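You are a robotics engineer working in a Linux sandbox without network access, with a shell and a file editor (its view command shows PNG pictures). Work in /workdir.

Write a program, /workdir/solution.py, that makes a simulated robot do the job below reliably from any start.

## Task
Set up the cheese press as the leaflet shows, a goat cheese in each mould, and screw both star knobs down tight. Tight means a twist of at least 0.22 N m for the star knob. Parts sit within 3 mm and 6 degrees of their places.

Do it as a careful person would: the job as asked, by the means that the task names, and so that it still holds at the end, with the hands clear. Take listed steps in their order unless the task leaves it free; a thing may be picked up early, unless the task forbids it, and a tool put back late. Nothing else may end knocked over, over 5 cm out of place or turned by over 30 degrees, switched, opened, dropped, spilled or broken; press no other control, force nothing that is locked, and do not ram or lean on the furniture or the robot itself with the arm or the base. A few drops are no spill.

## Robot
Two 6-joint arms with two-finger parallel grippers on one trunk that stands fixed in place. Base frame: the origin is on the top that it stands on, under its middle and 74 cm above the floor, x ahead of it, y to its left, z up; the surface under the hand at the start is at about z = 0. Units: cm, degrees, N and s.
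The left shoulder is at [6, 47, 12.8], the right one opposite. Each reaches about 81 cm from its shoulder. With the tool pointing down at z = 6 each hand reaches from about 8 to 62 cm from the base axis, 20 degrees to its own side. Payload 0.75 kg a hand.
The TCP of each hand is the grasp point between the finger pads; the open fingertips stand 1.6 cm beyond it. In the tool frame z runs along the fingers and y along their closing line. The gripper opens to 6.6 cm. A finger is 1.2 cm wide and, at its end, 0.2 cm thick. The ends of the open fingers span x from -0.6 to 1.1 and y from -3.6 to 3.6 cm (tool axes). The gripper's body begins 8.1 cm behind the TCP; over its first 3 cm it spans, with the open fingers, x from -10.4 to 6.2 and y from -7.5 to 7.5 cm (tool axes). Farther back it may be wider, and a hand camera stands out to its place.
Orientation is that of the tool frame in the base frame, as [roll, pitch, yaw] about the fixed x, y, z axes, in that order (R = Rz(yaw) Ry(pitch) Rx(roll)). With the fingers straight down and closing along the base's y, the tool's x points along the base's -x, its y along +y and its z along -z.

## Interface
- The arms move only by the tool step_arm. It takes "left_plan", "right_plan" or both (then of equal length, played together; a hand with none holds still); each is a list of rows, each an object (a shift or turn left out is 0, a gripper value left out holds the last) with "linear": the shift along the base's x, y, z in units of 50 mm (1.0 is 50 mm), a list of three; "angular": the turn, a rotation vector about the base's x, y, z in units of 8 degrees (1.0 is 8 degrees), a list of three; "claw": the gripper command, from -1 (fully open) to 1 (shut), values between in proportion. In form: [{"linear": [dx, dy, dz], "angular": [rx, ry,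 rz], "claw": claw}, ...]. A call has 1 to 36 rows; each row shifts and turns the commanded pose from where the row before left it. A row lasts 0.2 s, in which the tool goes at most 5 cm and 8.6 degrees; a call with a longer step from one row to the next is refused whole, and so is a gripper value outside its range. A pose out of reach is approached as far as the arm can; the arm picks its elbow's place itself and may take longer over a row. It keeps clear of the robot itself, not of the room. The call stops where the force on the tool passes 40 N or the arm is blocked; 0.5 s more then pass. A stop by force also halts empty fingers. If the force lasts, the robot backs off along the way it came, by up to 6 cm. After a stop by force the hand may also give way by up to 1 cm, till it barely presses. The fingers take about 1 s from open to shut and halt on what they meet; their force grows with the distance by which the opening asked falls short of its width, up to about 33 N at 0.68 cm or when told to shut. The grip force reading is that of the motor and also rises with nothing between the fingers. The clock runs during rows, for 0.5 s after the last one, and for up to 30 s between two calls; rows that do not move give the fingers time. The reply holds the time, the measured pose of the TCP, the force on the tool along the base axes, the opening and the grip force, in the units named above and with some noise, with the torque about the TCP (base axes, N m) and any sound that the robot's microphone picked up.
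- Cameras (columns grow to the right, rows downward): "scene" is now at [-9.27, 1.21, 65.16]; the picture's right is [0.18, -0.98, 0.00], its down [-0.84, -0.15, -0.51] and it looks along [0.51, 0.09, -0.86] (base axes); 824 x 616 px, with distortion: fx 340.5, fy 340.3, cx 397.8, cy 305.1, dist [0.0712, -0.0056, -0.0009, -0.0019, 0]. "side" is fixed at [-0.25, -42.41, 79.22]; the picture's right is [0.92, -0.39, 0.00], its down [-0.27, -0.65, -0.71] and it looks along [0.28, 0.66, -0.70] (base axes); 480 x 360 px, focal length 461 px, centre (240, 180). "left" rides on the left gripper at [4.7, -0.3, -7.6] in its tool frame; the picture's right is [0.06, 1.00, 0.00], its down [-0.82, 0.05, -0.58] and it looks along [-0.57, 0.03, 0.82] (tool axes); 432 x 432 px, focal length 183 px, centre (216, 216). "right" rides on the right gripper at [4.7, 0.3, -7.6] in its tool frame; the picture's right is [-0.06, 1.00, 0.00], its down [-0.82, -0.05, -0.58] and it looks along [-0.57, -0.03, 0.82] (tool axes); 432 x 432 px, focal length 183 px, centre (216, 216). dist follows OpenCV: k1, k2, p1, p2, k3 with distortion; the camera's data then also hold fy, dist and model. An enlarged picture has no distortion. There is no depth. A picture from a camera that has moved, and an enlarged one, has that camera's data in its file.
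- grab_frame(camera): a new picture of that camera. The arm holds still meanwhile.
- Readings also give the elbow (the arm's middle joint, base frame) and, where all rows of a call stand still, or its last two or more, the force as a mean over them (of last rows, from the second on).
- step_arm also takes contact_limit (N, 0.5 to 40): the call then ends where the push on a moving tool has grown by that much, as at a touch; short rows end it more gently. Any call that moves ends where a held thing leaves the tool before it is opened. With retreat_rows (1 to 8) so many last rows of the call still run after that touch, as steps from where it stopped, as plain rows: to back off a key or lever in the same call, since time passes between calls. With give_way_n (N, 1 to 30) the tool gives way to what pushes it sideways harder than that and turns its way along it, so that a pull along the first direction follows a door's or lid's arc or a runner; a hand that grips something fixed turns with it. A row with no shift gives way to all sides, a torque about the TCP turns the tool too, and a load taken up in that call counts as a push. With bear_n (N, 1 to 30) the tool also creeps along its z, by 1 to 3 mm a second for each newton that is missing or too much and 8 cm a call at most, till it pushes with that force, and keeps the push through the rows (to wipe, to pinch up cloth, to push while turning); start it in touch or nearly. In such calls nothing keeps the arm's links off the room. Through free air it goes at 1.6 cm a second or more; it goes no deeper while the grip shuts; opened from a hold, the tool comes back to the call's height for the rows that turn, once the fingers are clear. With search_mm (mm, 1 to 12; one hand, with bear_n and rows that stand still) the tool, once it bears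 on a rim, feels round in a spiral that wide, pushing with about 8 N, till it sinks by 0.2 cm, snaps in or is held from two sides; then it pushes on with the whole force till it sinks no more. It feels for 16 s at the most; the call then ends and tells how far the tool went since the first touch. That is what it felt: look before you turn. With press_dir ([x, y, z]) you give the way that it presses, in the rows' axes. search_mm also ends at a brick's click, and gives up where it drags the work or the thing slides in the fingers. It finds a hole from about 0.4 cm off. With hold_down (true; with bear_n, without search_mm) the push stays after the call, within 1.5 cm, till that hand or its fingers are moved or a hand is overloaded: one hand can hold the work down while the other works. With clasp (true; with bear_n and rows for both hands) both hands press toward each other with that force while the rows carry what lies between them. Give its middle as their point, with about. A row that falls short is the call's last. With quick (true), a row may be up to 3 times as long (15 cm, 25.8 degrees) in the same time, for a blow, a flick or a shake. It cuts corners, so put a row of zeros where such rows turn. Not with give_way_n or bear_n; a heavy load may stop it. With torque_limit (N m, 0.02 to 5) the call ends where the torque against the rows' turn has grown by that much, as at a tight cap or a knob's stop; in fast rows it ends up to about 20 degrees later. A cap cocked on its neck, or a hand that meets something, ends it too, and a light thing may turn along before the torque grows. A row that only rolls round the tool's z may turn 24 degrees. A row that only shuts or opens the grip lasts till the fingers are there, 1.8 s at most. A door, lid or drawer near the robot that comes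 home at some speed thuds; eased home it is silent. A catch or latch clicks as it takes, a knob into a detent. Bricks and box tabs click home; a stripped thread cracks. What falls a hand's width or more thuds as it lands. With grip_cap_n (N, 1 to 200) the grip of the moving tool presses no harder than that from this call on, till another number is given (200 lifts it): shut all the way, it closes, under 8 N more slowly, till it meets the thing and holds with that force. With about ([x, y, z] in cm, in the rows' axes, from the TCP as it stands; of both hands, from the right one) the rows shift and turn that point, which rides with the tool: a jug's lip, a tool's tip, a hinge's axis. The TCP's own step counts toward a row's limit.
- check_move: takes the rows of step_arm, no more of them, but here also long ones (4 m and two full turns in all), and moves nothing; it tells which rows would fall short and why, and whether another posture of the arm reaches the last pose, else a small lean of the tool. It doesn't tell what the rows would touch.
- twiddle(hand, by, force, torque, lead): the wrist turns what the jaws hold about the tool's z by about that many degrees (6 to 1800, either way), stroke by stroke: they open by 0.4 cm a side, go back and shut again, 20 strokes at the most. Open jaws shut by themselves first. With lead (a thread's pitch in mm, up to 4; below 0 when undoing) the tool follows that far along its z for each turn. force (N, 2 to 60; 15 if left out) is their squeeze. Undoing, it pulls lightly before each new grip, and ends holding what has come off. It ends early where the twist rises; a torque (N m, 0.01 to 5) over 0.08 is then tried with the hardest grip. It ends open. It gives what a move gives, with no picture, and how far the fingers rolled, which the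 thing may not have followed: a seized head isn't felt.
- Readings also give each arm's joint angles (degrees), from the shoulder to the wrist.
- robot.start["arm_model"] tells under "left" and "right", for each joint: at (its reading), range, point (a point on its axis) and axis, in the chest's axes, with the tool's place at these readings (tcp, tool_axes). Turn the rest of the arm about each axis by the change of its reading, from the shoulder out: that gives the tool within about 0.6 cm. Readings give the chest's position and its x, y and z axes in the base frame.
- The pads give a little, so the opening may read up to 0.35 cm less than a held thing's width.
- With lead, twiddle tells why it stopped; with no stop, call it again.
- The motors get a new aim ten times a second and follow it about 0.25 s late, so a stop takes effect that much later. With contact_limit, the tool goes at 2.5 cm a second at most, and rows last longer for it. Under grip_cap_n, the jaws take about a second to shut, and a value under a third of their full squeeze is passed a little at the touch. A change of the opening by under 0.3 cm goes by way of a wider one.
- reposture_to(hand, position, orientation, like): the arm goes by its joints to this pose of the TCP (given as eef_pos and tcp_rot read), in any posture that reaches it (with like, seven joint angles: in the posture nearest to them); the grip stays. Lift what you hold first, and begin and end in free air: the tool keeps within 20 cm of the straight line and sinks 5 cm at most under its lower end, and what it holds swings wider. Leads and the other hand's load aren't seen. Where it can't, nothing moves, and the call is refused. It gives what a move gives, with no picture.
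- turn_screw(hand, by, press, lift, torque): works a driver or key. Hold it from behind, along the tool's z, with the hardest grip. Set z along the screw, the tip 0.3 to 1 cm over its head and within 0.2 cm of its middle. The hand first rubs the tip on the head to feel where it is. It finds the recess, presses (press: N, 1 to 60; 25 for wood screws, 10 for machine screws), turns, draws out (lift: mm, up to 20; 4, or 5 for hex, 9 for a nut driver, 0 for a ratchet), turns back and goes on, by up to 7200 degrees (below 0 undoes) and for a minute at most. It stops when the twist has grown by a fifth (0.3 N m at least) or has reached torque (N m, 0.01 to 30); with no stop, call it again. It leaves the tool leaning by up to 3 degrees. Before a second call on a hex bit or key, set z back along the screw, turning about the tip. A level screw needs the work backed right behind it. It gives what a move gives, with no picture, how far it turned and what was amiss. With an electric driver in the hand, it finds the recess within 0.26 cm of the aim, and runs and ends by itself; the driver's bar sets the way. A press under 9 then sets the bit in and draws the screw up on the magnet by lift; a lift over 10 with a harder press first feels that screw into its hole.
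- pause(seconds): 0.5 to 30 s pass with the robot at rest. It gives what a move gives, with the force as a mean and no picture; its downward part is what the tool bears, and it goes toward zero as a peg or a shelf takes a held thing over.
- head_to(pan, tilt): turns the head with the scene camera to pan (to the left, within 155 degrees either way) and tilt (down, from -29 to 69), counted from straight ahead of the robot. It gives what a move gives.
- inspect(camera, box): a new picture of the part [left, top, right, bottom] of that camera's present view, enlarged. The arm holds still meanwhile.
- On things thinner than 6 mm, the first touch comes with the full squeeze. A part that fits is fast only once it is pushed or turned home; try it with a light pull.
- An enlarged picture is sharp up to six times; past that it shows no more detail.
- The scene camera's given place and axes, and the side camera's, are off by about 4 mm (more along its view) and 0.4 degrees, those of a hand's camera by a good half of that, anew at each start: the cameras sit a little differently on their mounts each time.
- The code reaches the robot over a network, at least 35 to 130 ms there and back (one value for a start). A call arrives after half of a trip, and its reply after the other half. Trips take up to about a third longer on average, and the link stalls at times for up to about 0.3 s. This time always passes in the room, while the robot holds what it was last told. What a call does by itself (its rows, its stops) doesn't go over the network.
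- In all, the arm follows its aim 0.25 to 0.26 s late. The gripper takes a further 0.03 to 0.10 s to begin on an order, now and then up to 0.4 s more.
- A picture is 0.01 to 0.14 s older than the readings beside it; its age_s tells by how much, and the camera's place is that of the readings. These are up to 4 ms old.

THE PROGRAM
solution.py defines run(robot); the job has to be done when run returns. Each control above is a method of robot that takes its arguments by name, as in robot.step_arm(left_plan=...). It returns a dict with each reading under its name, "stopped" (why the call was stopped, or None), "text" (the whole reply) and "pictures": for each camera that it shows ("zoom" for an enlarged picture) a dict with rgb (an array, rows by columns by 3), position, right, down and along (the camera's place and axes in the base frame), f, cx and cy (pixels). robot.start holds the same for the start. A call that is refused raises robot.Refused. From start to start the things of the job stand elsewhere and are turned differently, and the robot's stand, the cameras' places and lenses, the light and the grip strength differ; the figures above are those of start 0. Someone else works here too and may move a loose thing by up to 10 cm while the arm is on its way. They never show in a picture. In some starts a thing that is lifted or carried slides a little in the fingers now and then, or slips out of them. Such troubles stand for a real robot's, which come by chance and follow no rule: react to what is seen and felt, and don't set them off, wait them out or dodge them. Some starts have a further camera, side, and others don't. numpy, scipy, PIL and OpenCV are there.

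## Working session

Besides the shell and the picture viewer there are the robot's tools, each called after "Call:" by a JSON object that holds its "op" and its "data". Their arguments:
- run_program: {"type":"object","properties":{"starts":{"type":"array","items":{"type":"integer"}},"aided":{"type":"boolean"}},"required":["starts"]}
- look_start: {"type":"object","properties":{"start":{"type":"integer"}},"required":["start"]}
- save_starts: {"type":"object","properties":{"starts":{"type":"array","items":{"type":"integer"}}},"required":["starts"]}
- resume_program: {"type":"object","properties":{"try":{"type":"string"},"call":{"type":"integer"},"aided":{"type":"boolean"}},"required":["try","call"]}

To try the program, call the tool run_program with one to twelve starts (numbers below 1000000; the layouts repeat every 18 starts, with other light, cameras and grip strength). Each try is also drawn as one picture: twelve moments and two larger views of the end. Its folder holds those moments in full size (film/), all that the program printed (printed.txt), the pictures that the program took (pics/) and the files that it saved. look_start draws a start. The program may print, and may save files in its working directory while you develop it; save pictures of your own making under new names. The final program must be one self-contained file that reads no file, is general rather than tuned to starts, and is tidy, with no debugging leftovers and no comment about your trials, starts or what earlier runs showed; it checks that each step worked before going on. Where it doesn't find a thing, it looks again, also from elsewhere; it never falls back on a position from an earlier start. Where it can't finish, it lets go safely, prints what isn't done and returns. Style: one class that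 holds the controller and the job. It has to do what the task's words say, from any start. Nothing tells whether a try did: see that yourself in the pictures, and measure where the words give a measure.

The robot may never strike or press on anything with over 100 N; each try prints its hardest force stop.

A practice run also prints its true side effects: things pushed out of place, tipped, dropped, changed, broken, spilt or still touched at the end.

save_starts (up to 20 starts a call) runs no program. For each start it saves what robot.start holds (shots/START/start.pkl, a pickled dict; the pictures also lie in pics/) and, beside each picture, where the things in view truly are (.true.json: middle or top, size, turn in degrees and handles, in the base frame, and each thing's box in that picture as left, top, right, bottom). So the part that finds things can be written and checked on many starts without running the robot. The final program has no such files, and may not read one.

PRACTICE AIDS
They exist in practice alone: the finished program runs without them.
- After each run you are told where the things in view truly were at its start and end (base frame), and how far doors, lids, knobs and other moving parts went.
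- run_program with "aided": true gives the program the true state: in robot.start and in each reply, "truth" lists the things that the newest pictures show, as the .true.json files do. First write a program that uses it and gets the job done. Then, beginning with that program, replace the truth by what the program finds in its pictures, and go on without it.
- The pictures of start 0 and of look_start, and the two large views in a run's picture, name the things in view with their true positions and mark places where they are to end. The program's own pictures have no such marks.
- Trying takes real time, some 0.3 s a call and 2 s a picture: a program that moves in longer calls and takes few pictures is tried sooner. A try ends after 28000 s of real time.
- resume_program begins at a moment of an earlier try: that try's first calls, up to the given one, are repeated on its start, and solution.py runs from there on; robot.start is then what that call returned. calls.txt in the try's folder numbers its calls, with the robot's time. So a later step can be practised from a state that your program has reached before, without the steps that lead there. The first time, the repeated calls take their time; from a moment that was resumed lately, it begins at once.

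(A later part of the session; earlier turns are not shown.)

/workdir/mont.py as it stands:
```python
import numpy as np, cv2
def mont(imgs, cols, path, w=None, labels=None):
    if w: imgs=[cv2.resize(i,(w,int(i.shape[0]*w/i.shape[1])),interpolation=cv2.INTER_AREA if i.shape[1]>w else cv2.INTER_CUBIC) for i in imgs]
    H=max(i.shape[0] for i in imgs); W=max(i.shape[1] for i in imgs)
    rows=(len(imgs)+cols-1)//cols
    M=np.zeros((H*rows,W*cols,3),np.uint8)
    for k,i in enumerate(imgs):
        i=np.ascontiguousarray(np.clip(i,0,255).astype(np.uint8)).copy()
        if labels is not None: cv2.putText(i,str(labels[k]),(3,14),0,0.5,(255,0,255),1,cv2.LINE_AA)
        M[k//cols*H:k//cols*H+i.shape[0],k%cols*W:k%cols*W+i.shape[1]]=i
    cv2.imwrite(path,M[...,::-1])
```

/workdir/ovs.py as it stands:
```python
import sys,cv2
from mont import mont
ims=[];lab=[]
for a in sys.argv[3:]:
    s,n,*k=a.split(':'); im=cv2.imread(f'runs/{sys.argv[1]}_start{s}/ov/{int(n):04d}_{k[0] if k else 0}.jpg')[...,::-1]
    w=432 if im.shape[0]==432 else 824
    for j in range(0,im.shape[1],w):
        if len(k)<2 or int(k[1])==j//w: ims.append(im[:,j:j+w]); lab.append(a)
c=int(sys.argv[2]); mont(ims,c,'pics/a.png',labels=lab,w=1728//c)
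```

View /workdir/pics/a.png

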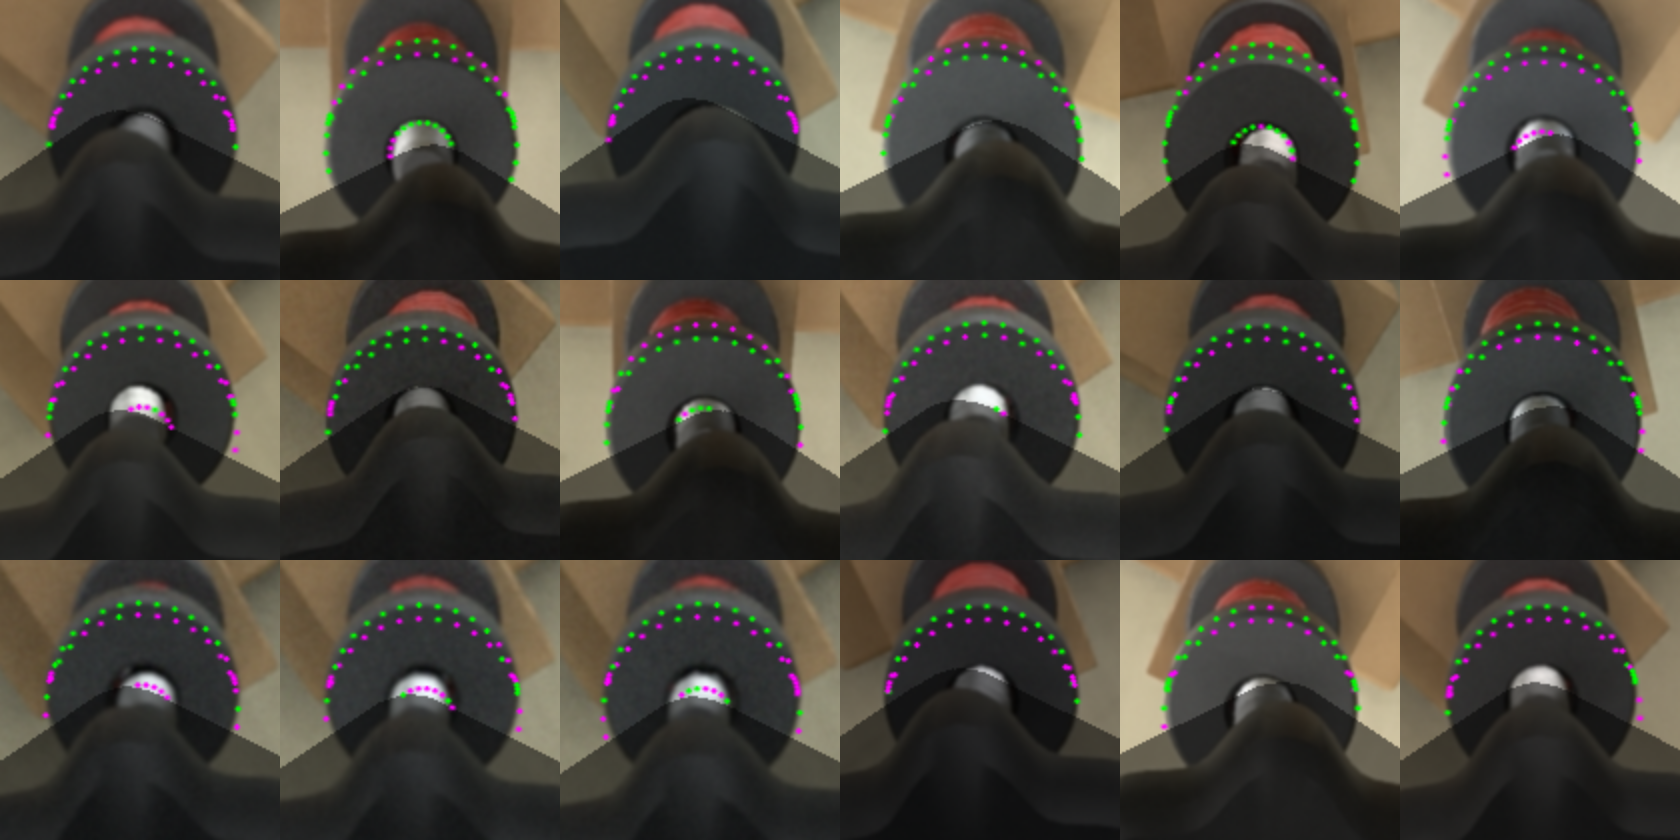

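```bash
cd /workdir && cat runs/018_start*/log.txt | grep -E 'BLOCKED' | awk '{print $4,$5,$6,$7}' | sort | uniq -c; cat runs/018_start*/log.txt | grep -E ' plan ' | awk '{print $4}' | sort | uniq -c; cat runs/018_start*/log.txt | grep MISHAP | cut -c11- | sort | uniq -c | sort -rn; grep -h 'examine collar True' runs/018_start*/log.txt | cut -c1-120 | head -40
```

```text
      4 bar (0, 0, 0)
      1 bar (0, 0.13, 0)
      1 collar (0, -0.13, 0)
      4 collar (0, 0, 0)
      1 collar (0, 0.13, 0)
      1 collar (0.13, 0, 0.4)
      6 follower (0, 0, 0)
      1 plate (0, 0, 0)
      1 spring (0, 0, 0)
     10 bar
     31 cheese
     40 collar
     30 follower
     31 knob
     33 mould
     15 plate
     31 spring
     75 MISHAP a knob does not come tight
     17 MISHAP no knob can be brought to its place
     12 MISHAP no plate can be brought to its place
      8 MISHAP the knob is not where it was expected
      6 MISHAP the fingers did not close on the knob
      2 MISHAP the plate is not where it was
      2 MISHAP the plate has turned in the fingers
      2 MISHAP the mould is not where it was
      1 MISHAP the spring has slipped out of the fingers
      1 MISHAP the plate has slipped out of the fingers
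      1 MISHAP the mould has slipped out of the fingers
      1 MISHAP the knob is not where it was
      1 MISHAP the cheese is not where it was
 565  531   examine collar True free 0.98 dz -0.21 tilt 0.2 seated 0.93 [ 0.07 -0.01]
 622  583   examine collar True free 0.89 dz 0.03 tilt 1.1 seated 0.88 [-0.02  0.01]
 799  751   examine collar True free 0.83 dz -0.41 tilt 2.9 seated 0.61 [ 0.05 -0.03]
 840  793   examine collar True free 0.77 dz -0.13 tilt 1.2 seated 0.72 [-0.03  0.1 ]
 625  589   examine collar True free 1.00 dz -0.08 tilt 0.3 seated 0.95 [-0.02 -0.06]
 679  637   examine collar True free 0.85 dz 0.07 tilt 1.1 seated 0.85 [ 0.01 -0.06]
 874  814   examine collar True free 0.88 dz -0.09 tilt 0.4 seated 0.82 [-0.09 -0.04]
 920  859   examine collar True free 0.85 dz -0.10 tilt 0.9 seated 0.81 [0.03 0.03]
 555  526   examine collar True free 0.99 dz -0.01 tilt 0.3 seated 0.99 [-0.01 -0.06]
 607  576   examine collar True free 0.92 dz -0.02 tilt 0.2 seated 0.92 [ 0.01 -0.06]
 828  777   examine collar True free 0.89 dz -0.04 tilt 1.8 seated 0.88 [-0.07  0.02]
 875  826   examine collar True free 0.91 dz -0.19 tilt 1.2 seated 0.90 [0.   0.05]
 589  560   examine collar True free 0.94 dz -0.03 tilt 0.9 seated 0.89 [-0.   -0.07]
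 661  622   examine collar True free 0.64 dz -0.53 tilt 11.9 seated 0.69 [-0.06 -0.02]
 840  794   examine collar True free 0.79 dz -0.32 tilt 10.3 seated 0.77 [ 0.   -0.14]
 882  838   examine collar True free 0.84 dz -0.09 tilt 1.7 seated 0.77 [-0.01  0.11]
 577  553   examine collar True free 1.00 dz -0.07 tilt 0.6 seated 0.99 [-0.02 -0.  ]
 629  601   examine collar True free 0.85 dz 0.07 tilt 1.1 seated 0.82 [-0.01  0.01]
 813  769   examine collar True free 0.83 dz -0.09 tilt 1.0 seated 0.79 [-0.08 -0.08]
 857  812   examine collar True free 0.71 dz -0.19 tilt 18.3 seated 0.75 [0.04 0.09]
 554  582   examine collar True free 0.97 dz 0.00 tilt 0.7 seated 0.97 [-0.02  0.01]
 632  653   examine collar True free 0.85 dz 0.10 tilt 1.4 seated 0.88 [-0.01 -0.05]
 815  833   examine collar True free 0.82 dz -0.28 tilt 3.4 seated 0.65 [ 0.   -0.14]
 857  879   examine collar True free 0.82 dz -0.03 tilt 1.4 seated 0.82 [0.06 0.08]
 684  684   examine collar True free 1.00 dz -0.09 tilt 1.0 seated 0.99 [0.06 0.02]
 743  740   examine collar True free 0.83 dz 0.18 tilt 6.7 seated 0.85 [-0.03  0.02]
 958  962   examine collar True free 0.92 dz -0.11 tilt 1.0 seated 0.76 [-0.05 -0.07]
1005 1010   examine collar True free 0.83 dz -0.04 tilt 0.9 seated 0.79 [-0.04  0.1 ]
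 570  528   examine collar True free 1.00 dz -0.11 tilt 0.5 seated 0.96 [ 0.02 -0.05]
 626  579   examine collar True free 0.87 dz 0.09 tilt 0.8 seated 0.87 [0.04 0.  ]
 823  759   examine collar True free 0.98 dz -0.10 tilt 1.3 seated 0.98 [-0.    0.01]
 869  804   examine collar True free 0.87 dz 0.02 tilt 1.5 seated 0.86 [-0.08  0.02]
 546  525   examine collar True free 1.00 dz -0.09 tilt 0.6 seated 1.00 [0.04 0.03]
 603  579   examine collar True free 0.95 dz 0.08 tilt 0.8 seated 0.96 [0.03 0.05]
 791  753   examine collar True free 0.79 dz -0.33 tilt 11.2 seated 0.62 [-0.02 -0.11]
 834  798   examine collar True free 0.91 dz -0.04 tilt 1.1 seated 0.89 [0.02 0.13]
 725  690   examine collar True free 1.00 dz -0.11 tilt 1.0 seated 1.00 [0.01 0.05]
 779  740   examine collar True free 0.90 dz -0.25 tilt 0.9 seated 0.82 [ 0.02 -0.11]
 979  926   examine collar True free 0.90 dz -0.20 tilt 3.2 seated 0.61 [-0.03 -0.09]
1021  971   examine collar True free 0.75 dz -0.18 tilt 18.6 seated 0.71 [-0.02  0.06]
```

```bash
cd /workdir && grep -h ' plan ' runs/018_start*/log.txt | grep -E '\] *\[[^]]*\] *$' | grep -E 'yaw [-0-9]+ \[[^]]*\] \[' | cut -c1-130 | head -50; grep -v -E 'steer|lower' runs/020_start28/log.txt | cut -c1-190 | sed -n 1,60p
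```

```text
 623  586 plan spring loose left cost 3.7 [41.65 19.73] yaw -45 [ 0.17  0.   -0.98] [33.  -0.5]
 841  796 plan knob loose left cost 3.4 [44.79 26.08] yaw -21 [ 0.17  0.   -0.98] [34.5 -0.5]
 680  639 plan spring loose left cost 3.7 [35.12 17.57] yaw -45 [ 0.17  0.   -0.98] [33.  -0.5]
 921  861 plan knob loose left cost 2.9 [44.49 29.95] yaw -36 [ 0.17  0.   -0.98] [33.  -0.5]
 608  578 plan spring loose left cost 3.6 [40.64 15.52] yaw -75 [ 0.  0. -1.] [28.5 -0.5]
 880  834 plan knob loose left cost 2.4 [34.34 18.62] yaw -70 [ 0.17  0.   -0.98] [30.  -0.5]
 662  625 plan spring loose left cost 3.7 [31.69 20.24] yaw -45 [ 0.17  0.   -0.98] [30.  -0.5]
 883  840 plan knob loose left cost 2.6 [30.18 11.51] yaw -56 [ 0.17  0.   -0.98] [31.5 -0.5]
 630  603 plan spring loose left cost 3.7 [42.89 18.23] yaw -45 [ 0.17  0.   -0.98] [31.5 -0.5]
 858  814 plan knob loose left cost 2.6 [44.31 24.26] yaw -2 [ 0.17  0.   -0.98] [31.5 -0.5]
 633  656 plan spring loose left cost 3.7 [40.86 15.53] yaw -45 [ 0.17  0.   -0.98] [30.  -0.5]
 858  881 plan knob loose left cost 2.4 [45.83 32.04] yaw -26 [ 0.17  0.   -0.98] [30.  -0.5]
 744  743 plan spring loose left cost 3.7 [39.88 14.99] yaw -45 [ 0.17  0.   -0.98] [30.  -0.5]
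 767  774 plan spring loose left cost 3.7 [39.73 14.97] yaw -45 [ 0.17  0.   -0.98] [30.  -0.5]
1006 1013 plan knob loose left cost 2.6 [33.24 18.73] yaw -46 [ 0.17  0.   -0.98] [31.5 -0.5]
 627  582 plan spring loose left cost 3.7 [39.01 13.97] yaw -60 [ 0.17  0.   -0.98] [33.  -0.5]
 870  807 plan knob loose left cost 2.9 [46.12 23.94] yaw -42 [ 0.17  0.   -0.98] [33.  -0.5]
 968  931 plan knob stray right cost 9.3 [ 13.33 -21.8 ] yaw 19 [ 0.17  0.   -0.98] [33.  -0.5]
1056 1028 plan knob loose left cost 3.0 [32.14 17.74] yaw -133 [ 0.17  0.   -0.98] [33.  -0.5]
 604  582 plan spring loose left cost 3.7 [43.03 15.41] yaw -45 [ 0.17  0.   -0.98] [31.5 -0.5]
 835  800 plan knob loose left cost 2.6 [45.29 28.76] yaw -15 [ 0.17  0.   -0.98] [31.5 -0.5]
 780  743 plan spring loose left cost 3.8 [39.04 14.77] yaw -45 [ 0.17  0.   -0.98] [33.  -0.5]
1022  974 plan knob loose left cost 3.3 [33.22 17.56] yaw -27 [ 0.17  0.   -0.98] [34.5 -0.5]
   6   10 leaflet [52.59 12.35] 0.97
   8   10    press [-0.05 -0.04  0.    0.    0.    0.11] [ 0.12  0.    0.01 -0.03  0.14  0.  ] 0.96 0.84
  10   10    press [-0.01  0.02  0.    0.    0.   -0.03] [ 0.03 -0.03 -0.    0.03  0.03 -0.01] 0.97 0.77
  10   10 survey {} bas(19.9,5.4):0.77 pla(34.0,1.1):1.00 bar(47.5,4.0):1.00 boa(29.2,37.3):0.71 mou(35.2,26.1):0.82 mou(26.8,26.4):0.88 mou(16.0,26.2):0.84 che(37.2,37.2):0.99 che(29.2,37.3
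  11   16 ======== checkpoint knob
  11   16 plan knob loose left cost 5.0 [45.36 28.86] yaw -15 [ 0.34  0.   -0.94] [  6. -14.]
  14   22 mount left [ 0.16 -0.13 -0.01  0.    0.    0.  ] 0.93
  15   22    look left [ 0.14  1.19 -0.1   0.79  1.19  2.84] [0.88] kno:1.00 fol:0.94 fol:0.83 che:0.87 che:1.00 che:0.99 mou:0.93 mou:0.93 mou:0.75 boa:0.97 bar:1.00 pla:0.92 bas:0.92
  18   28    look left [-0.08 -0.44  0.07 -0.22  0.17 -0.06] [0.73] [0.08 0.09 0.   0.   0.   1.15] *kno:0.77 spr:0.84 spr:0.83 bar:1.00
  21   29    look left [ 0.    0.   -0.07 -0.01  0.15  0.  ] [0.84] [ 0.03 -0.02  0.    0.    0.    0.53] *kno:0.68 spr:0.90
  28   36   gripped knob 3.57 18.9
  31   37     in hand [ 0.09  0.01 -0.16 -0.12 -4.01  0.1 ] 0.76 79
  31   37     via 7 0 False
  31   37     via 7 0 False
  31   37     via 7 45 False
  31   37     via 7 45 True
  34   48     in hand [ 0.02  0.01 -0.02 -0.02  0.86  0.04] 0.87 38
  34   48    look left [-0.37  0.45 -0.75  0.61  0.11  0.01] [0.44] 
  40   52     in hand [ 0.06  0.01 -0.08  0.05  0.95  0.2 ] 0.8 79
  40   52    look left [ 0.04 -0.01 -0.07  0.1  -0.02 -0.04] [0.52] bas:0.69
  53   61     in hand [ 0.02  0.   -0.03  0.08  0.37  0.14] 0.82 78
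  53   61   sunk knob (0, 0, 0) z 0.0 left -0.02
  57   64    look left [-0.3  -0.02  0.44 -0.58 -0.   -0.12] [0.98] [-0.06  0.57  0.3   5.22 -0.25  2.36] *kno:0.09 bas:0.94
  57   64   examine knob False free 0.09 dz 0.00 tilt 0.0 seated 0.06 [0.05 0.05]
  57   64 MISHAP the knob is not where it was expected
Trouble: the knob is not where it was expected.
  59   68     via 7 0 False
  59   68     via 7 0 False
  59   68     via 7 45 True
  63   80    press [-0.   -0.    0.    0.    0.   -0.01] [ 0.02 -0.01 -0.    0.02  0.02 -0.02] 0.98 0.78
  63   80    gone mould [35.25 26.1   0.  ] 0.18
  63   80    stray knob 0.76 [33.62 15.71  1.4 ] [0.33 0.43 0.84]
  63   80 survey {} bas(19.9,5.4):0.78 pla(34.0,1.1):0.99 bar(47.4,4.0):0.99 boa(29.2,37.3):0.66 mou(26.8,26.4):0.81 mou(16.0,26.2):0.83 che(37.2,37.2):0.98 che(29.2,37.3):0.96 che(21.2,37.5
  64   87 ======== checkpoint knob
  67   93    look left [ 0.04 -0.02  0.03 -0.24  0.05  0.04] [0.89] mou:0.69 col:1.00 col:0.95 kno:0.92 spr:1.00 spr:1.00 bar:1.00 pla:0.92 bas:0.41
  67   93    stray knob 0.84 [35.12 16.63  1.11] [0.28 0.12 0.95]
  71   98    look left [ 0.04  0.01 -0.02  0.03  0.03 -0.08] [0.89] [ 0.11 -0.09 -0.3  -0.87 -0.56 -3.17] *kno:0.94 mou:0.78 col:0.94 col:0.94 kno:0.92 spr:0.89 spr:1.00 bar:0.99 pla:0.91 ba
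  71   98   examine knob False free 0.94 dz -0.25 tilt 17.4 seated 0.13 [-0.    0.01]
  72  100 ======== checkpoint knob
  72  100 plan knob stray left cost 13.3 [34.92 16.41] yaw -23 [ 0.34  0.   -0.94] [  6. -14.]
  75  107    look left [ 0.02 -0.08  0.01  0.04  0.02  0.09] [0.86] [ 0.04 -0.02  0.   -0.02  0.27 -0.03] mou:0.70 kno:0.90 spr:0.88 bar:0.96 pla:0.99 bas:0.75
  78  109    look left [ 0.05 -0.   -0.04 -0.05  0.05 -0.01] [0.82] [ 0.01 -0.01 -0.03  0.15 -0.75 -1.05] *kno:1.00 mou:0.92 kno:0.83 spr:0.81 bar:1.00 pla:0.81
  88  119   gripped knob 3.69 18.1
  91  120     in hand [ -0.75   0.03   0.68   0.27 -25.62  -0.24] 0.57 101
  92  122 MISHAP there is no room to set the knob down
Trouble: there is no room to set the knob down.
  97  130    press [-0.01 -0.    0.    0.    0.   -0.02] [ 0.01 -0.01 -0.    0.01  0.01 -0.  ] 0.97 0.79
  97  130    gone knob [35.36 16.72  0.  ] 0.0
  97  130    stray knob 0.76 [15.1  19.02  2.01] [ 0.95 -0.11  0.29]
  97  130 survey {} bas(19.9,5.4):0.79 pla(34.0,1.1):0.99 bar(47.4,4.0):0.98 boa(29.2,37.3):0.68 mou(26.8,26.4):0.80 mou(16.0,26.2):0.81 che(37.2,37.2):0.97 che(29.2,37.3):0.98 che(21.2,37.5
  98  136 ======== checkpoint knob
  98  136 MISHAP no knob can be brought to its place
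Trouble: no knob can be brought to its place.
 101  139    press [-0.01  0.    0.    0.    0.   -0.01] [ 0.01 -0.   -0.    0.01  0.01 -0.  ] 0.97 0.78
 101  139 survey {} bas(19.9,5.4):0.78 pla(34.0,1.1):0.99 bar(47.4,4.0):0.98 boa(29.2,37.3):0.70 mou(26.8,26.4):0.80 mou(16.0,26.2):0.83 che(37.2,37.2):0.99 che(29.2,37.3):0.95 che(21.2,37.5
 102  141 ======== checkpoint knob
 102  141 MISHAP no knob can be brought to its place
Trouble: no knob can be brought to its place.
 105  144    press [-0.    0.    0.    0.    0.   -0.03] [ 0.01 -0.01 -0.    0.01  0.01  0.  ] 0.97 0.79
 105  144 survey {} bas(19.9,5.4):0.79 pla(34.0,1.1):0.99 bar(47.4,4.0):0.99 boa(29.2,37.3):0.68 mou(26.8,26.4):0.81 mou(16.0,26.2):0.87 che(37.2,37.2):0.99 che(29.2,37.3):0.93 che(21.2,37.5
```

```bash
cd /workdir && ls runs/020_start28/ov | grep jpg | head -30 | tr '\n' ' '; python3 ovs.py 020 4 28:40:1 28:53:0 28:57:0 28:71:0
```

```text
0008_0.jpg 0010_0.jpg 0010_1.jpg 0015_0.jpg 0018_0.jpg 0021_0.jpg 0031_0.jpg 0034_0.jpg 0034_1.jpg 0040_0.jpg 0040_1.jpg 0053_0.jpg 0057_0.jpg 0063_0.jpg 0063_1.jpg 0067_0.jpg 0071_0.jpg 0075_0.jpg 0078_0.jpg 0091_0.jpg 0097_0.jpg 0097_1.jpg 0101_0.jpg 0101_1.jpg 0105_0.jpg 0105_1.jpg 0109_0.jpg 0109_1.jpg 
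```

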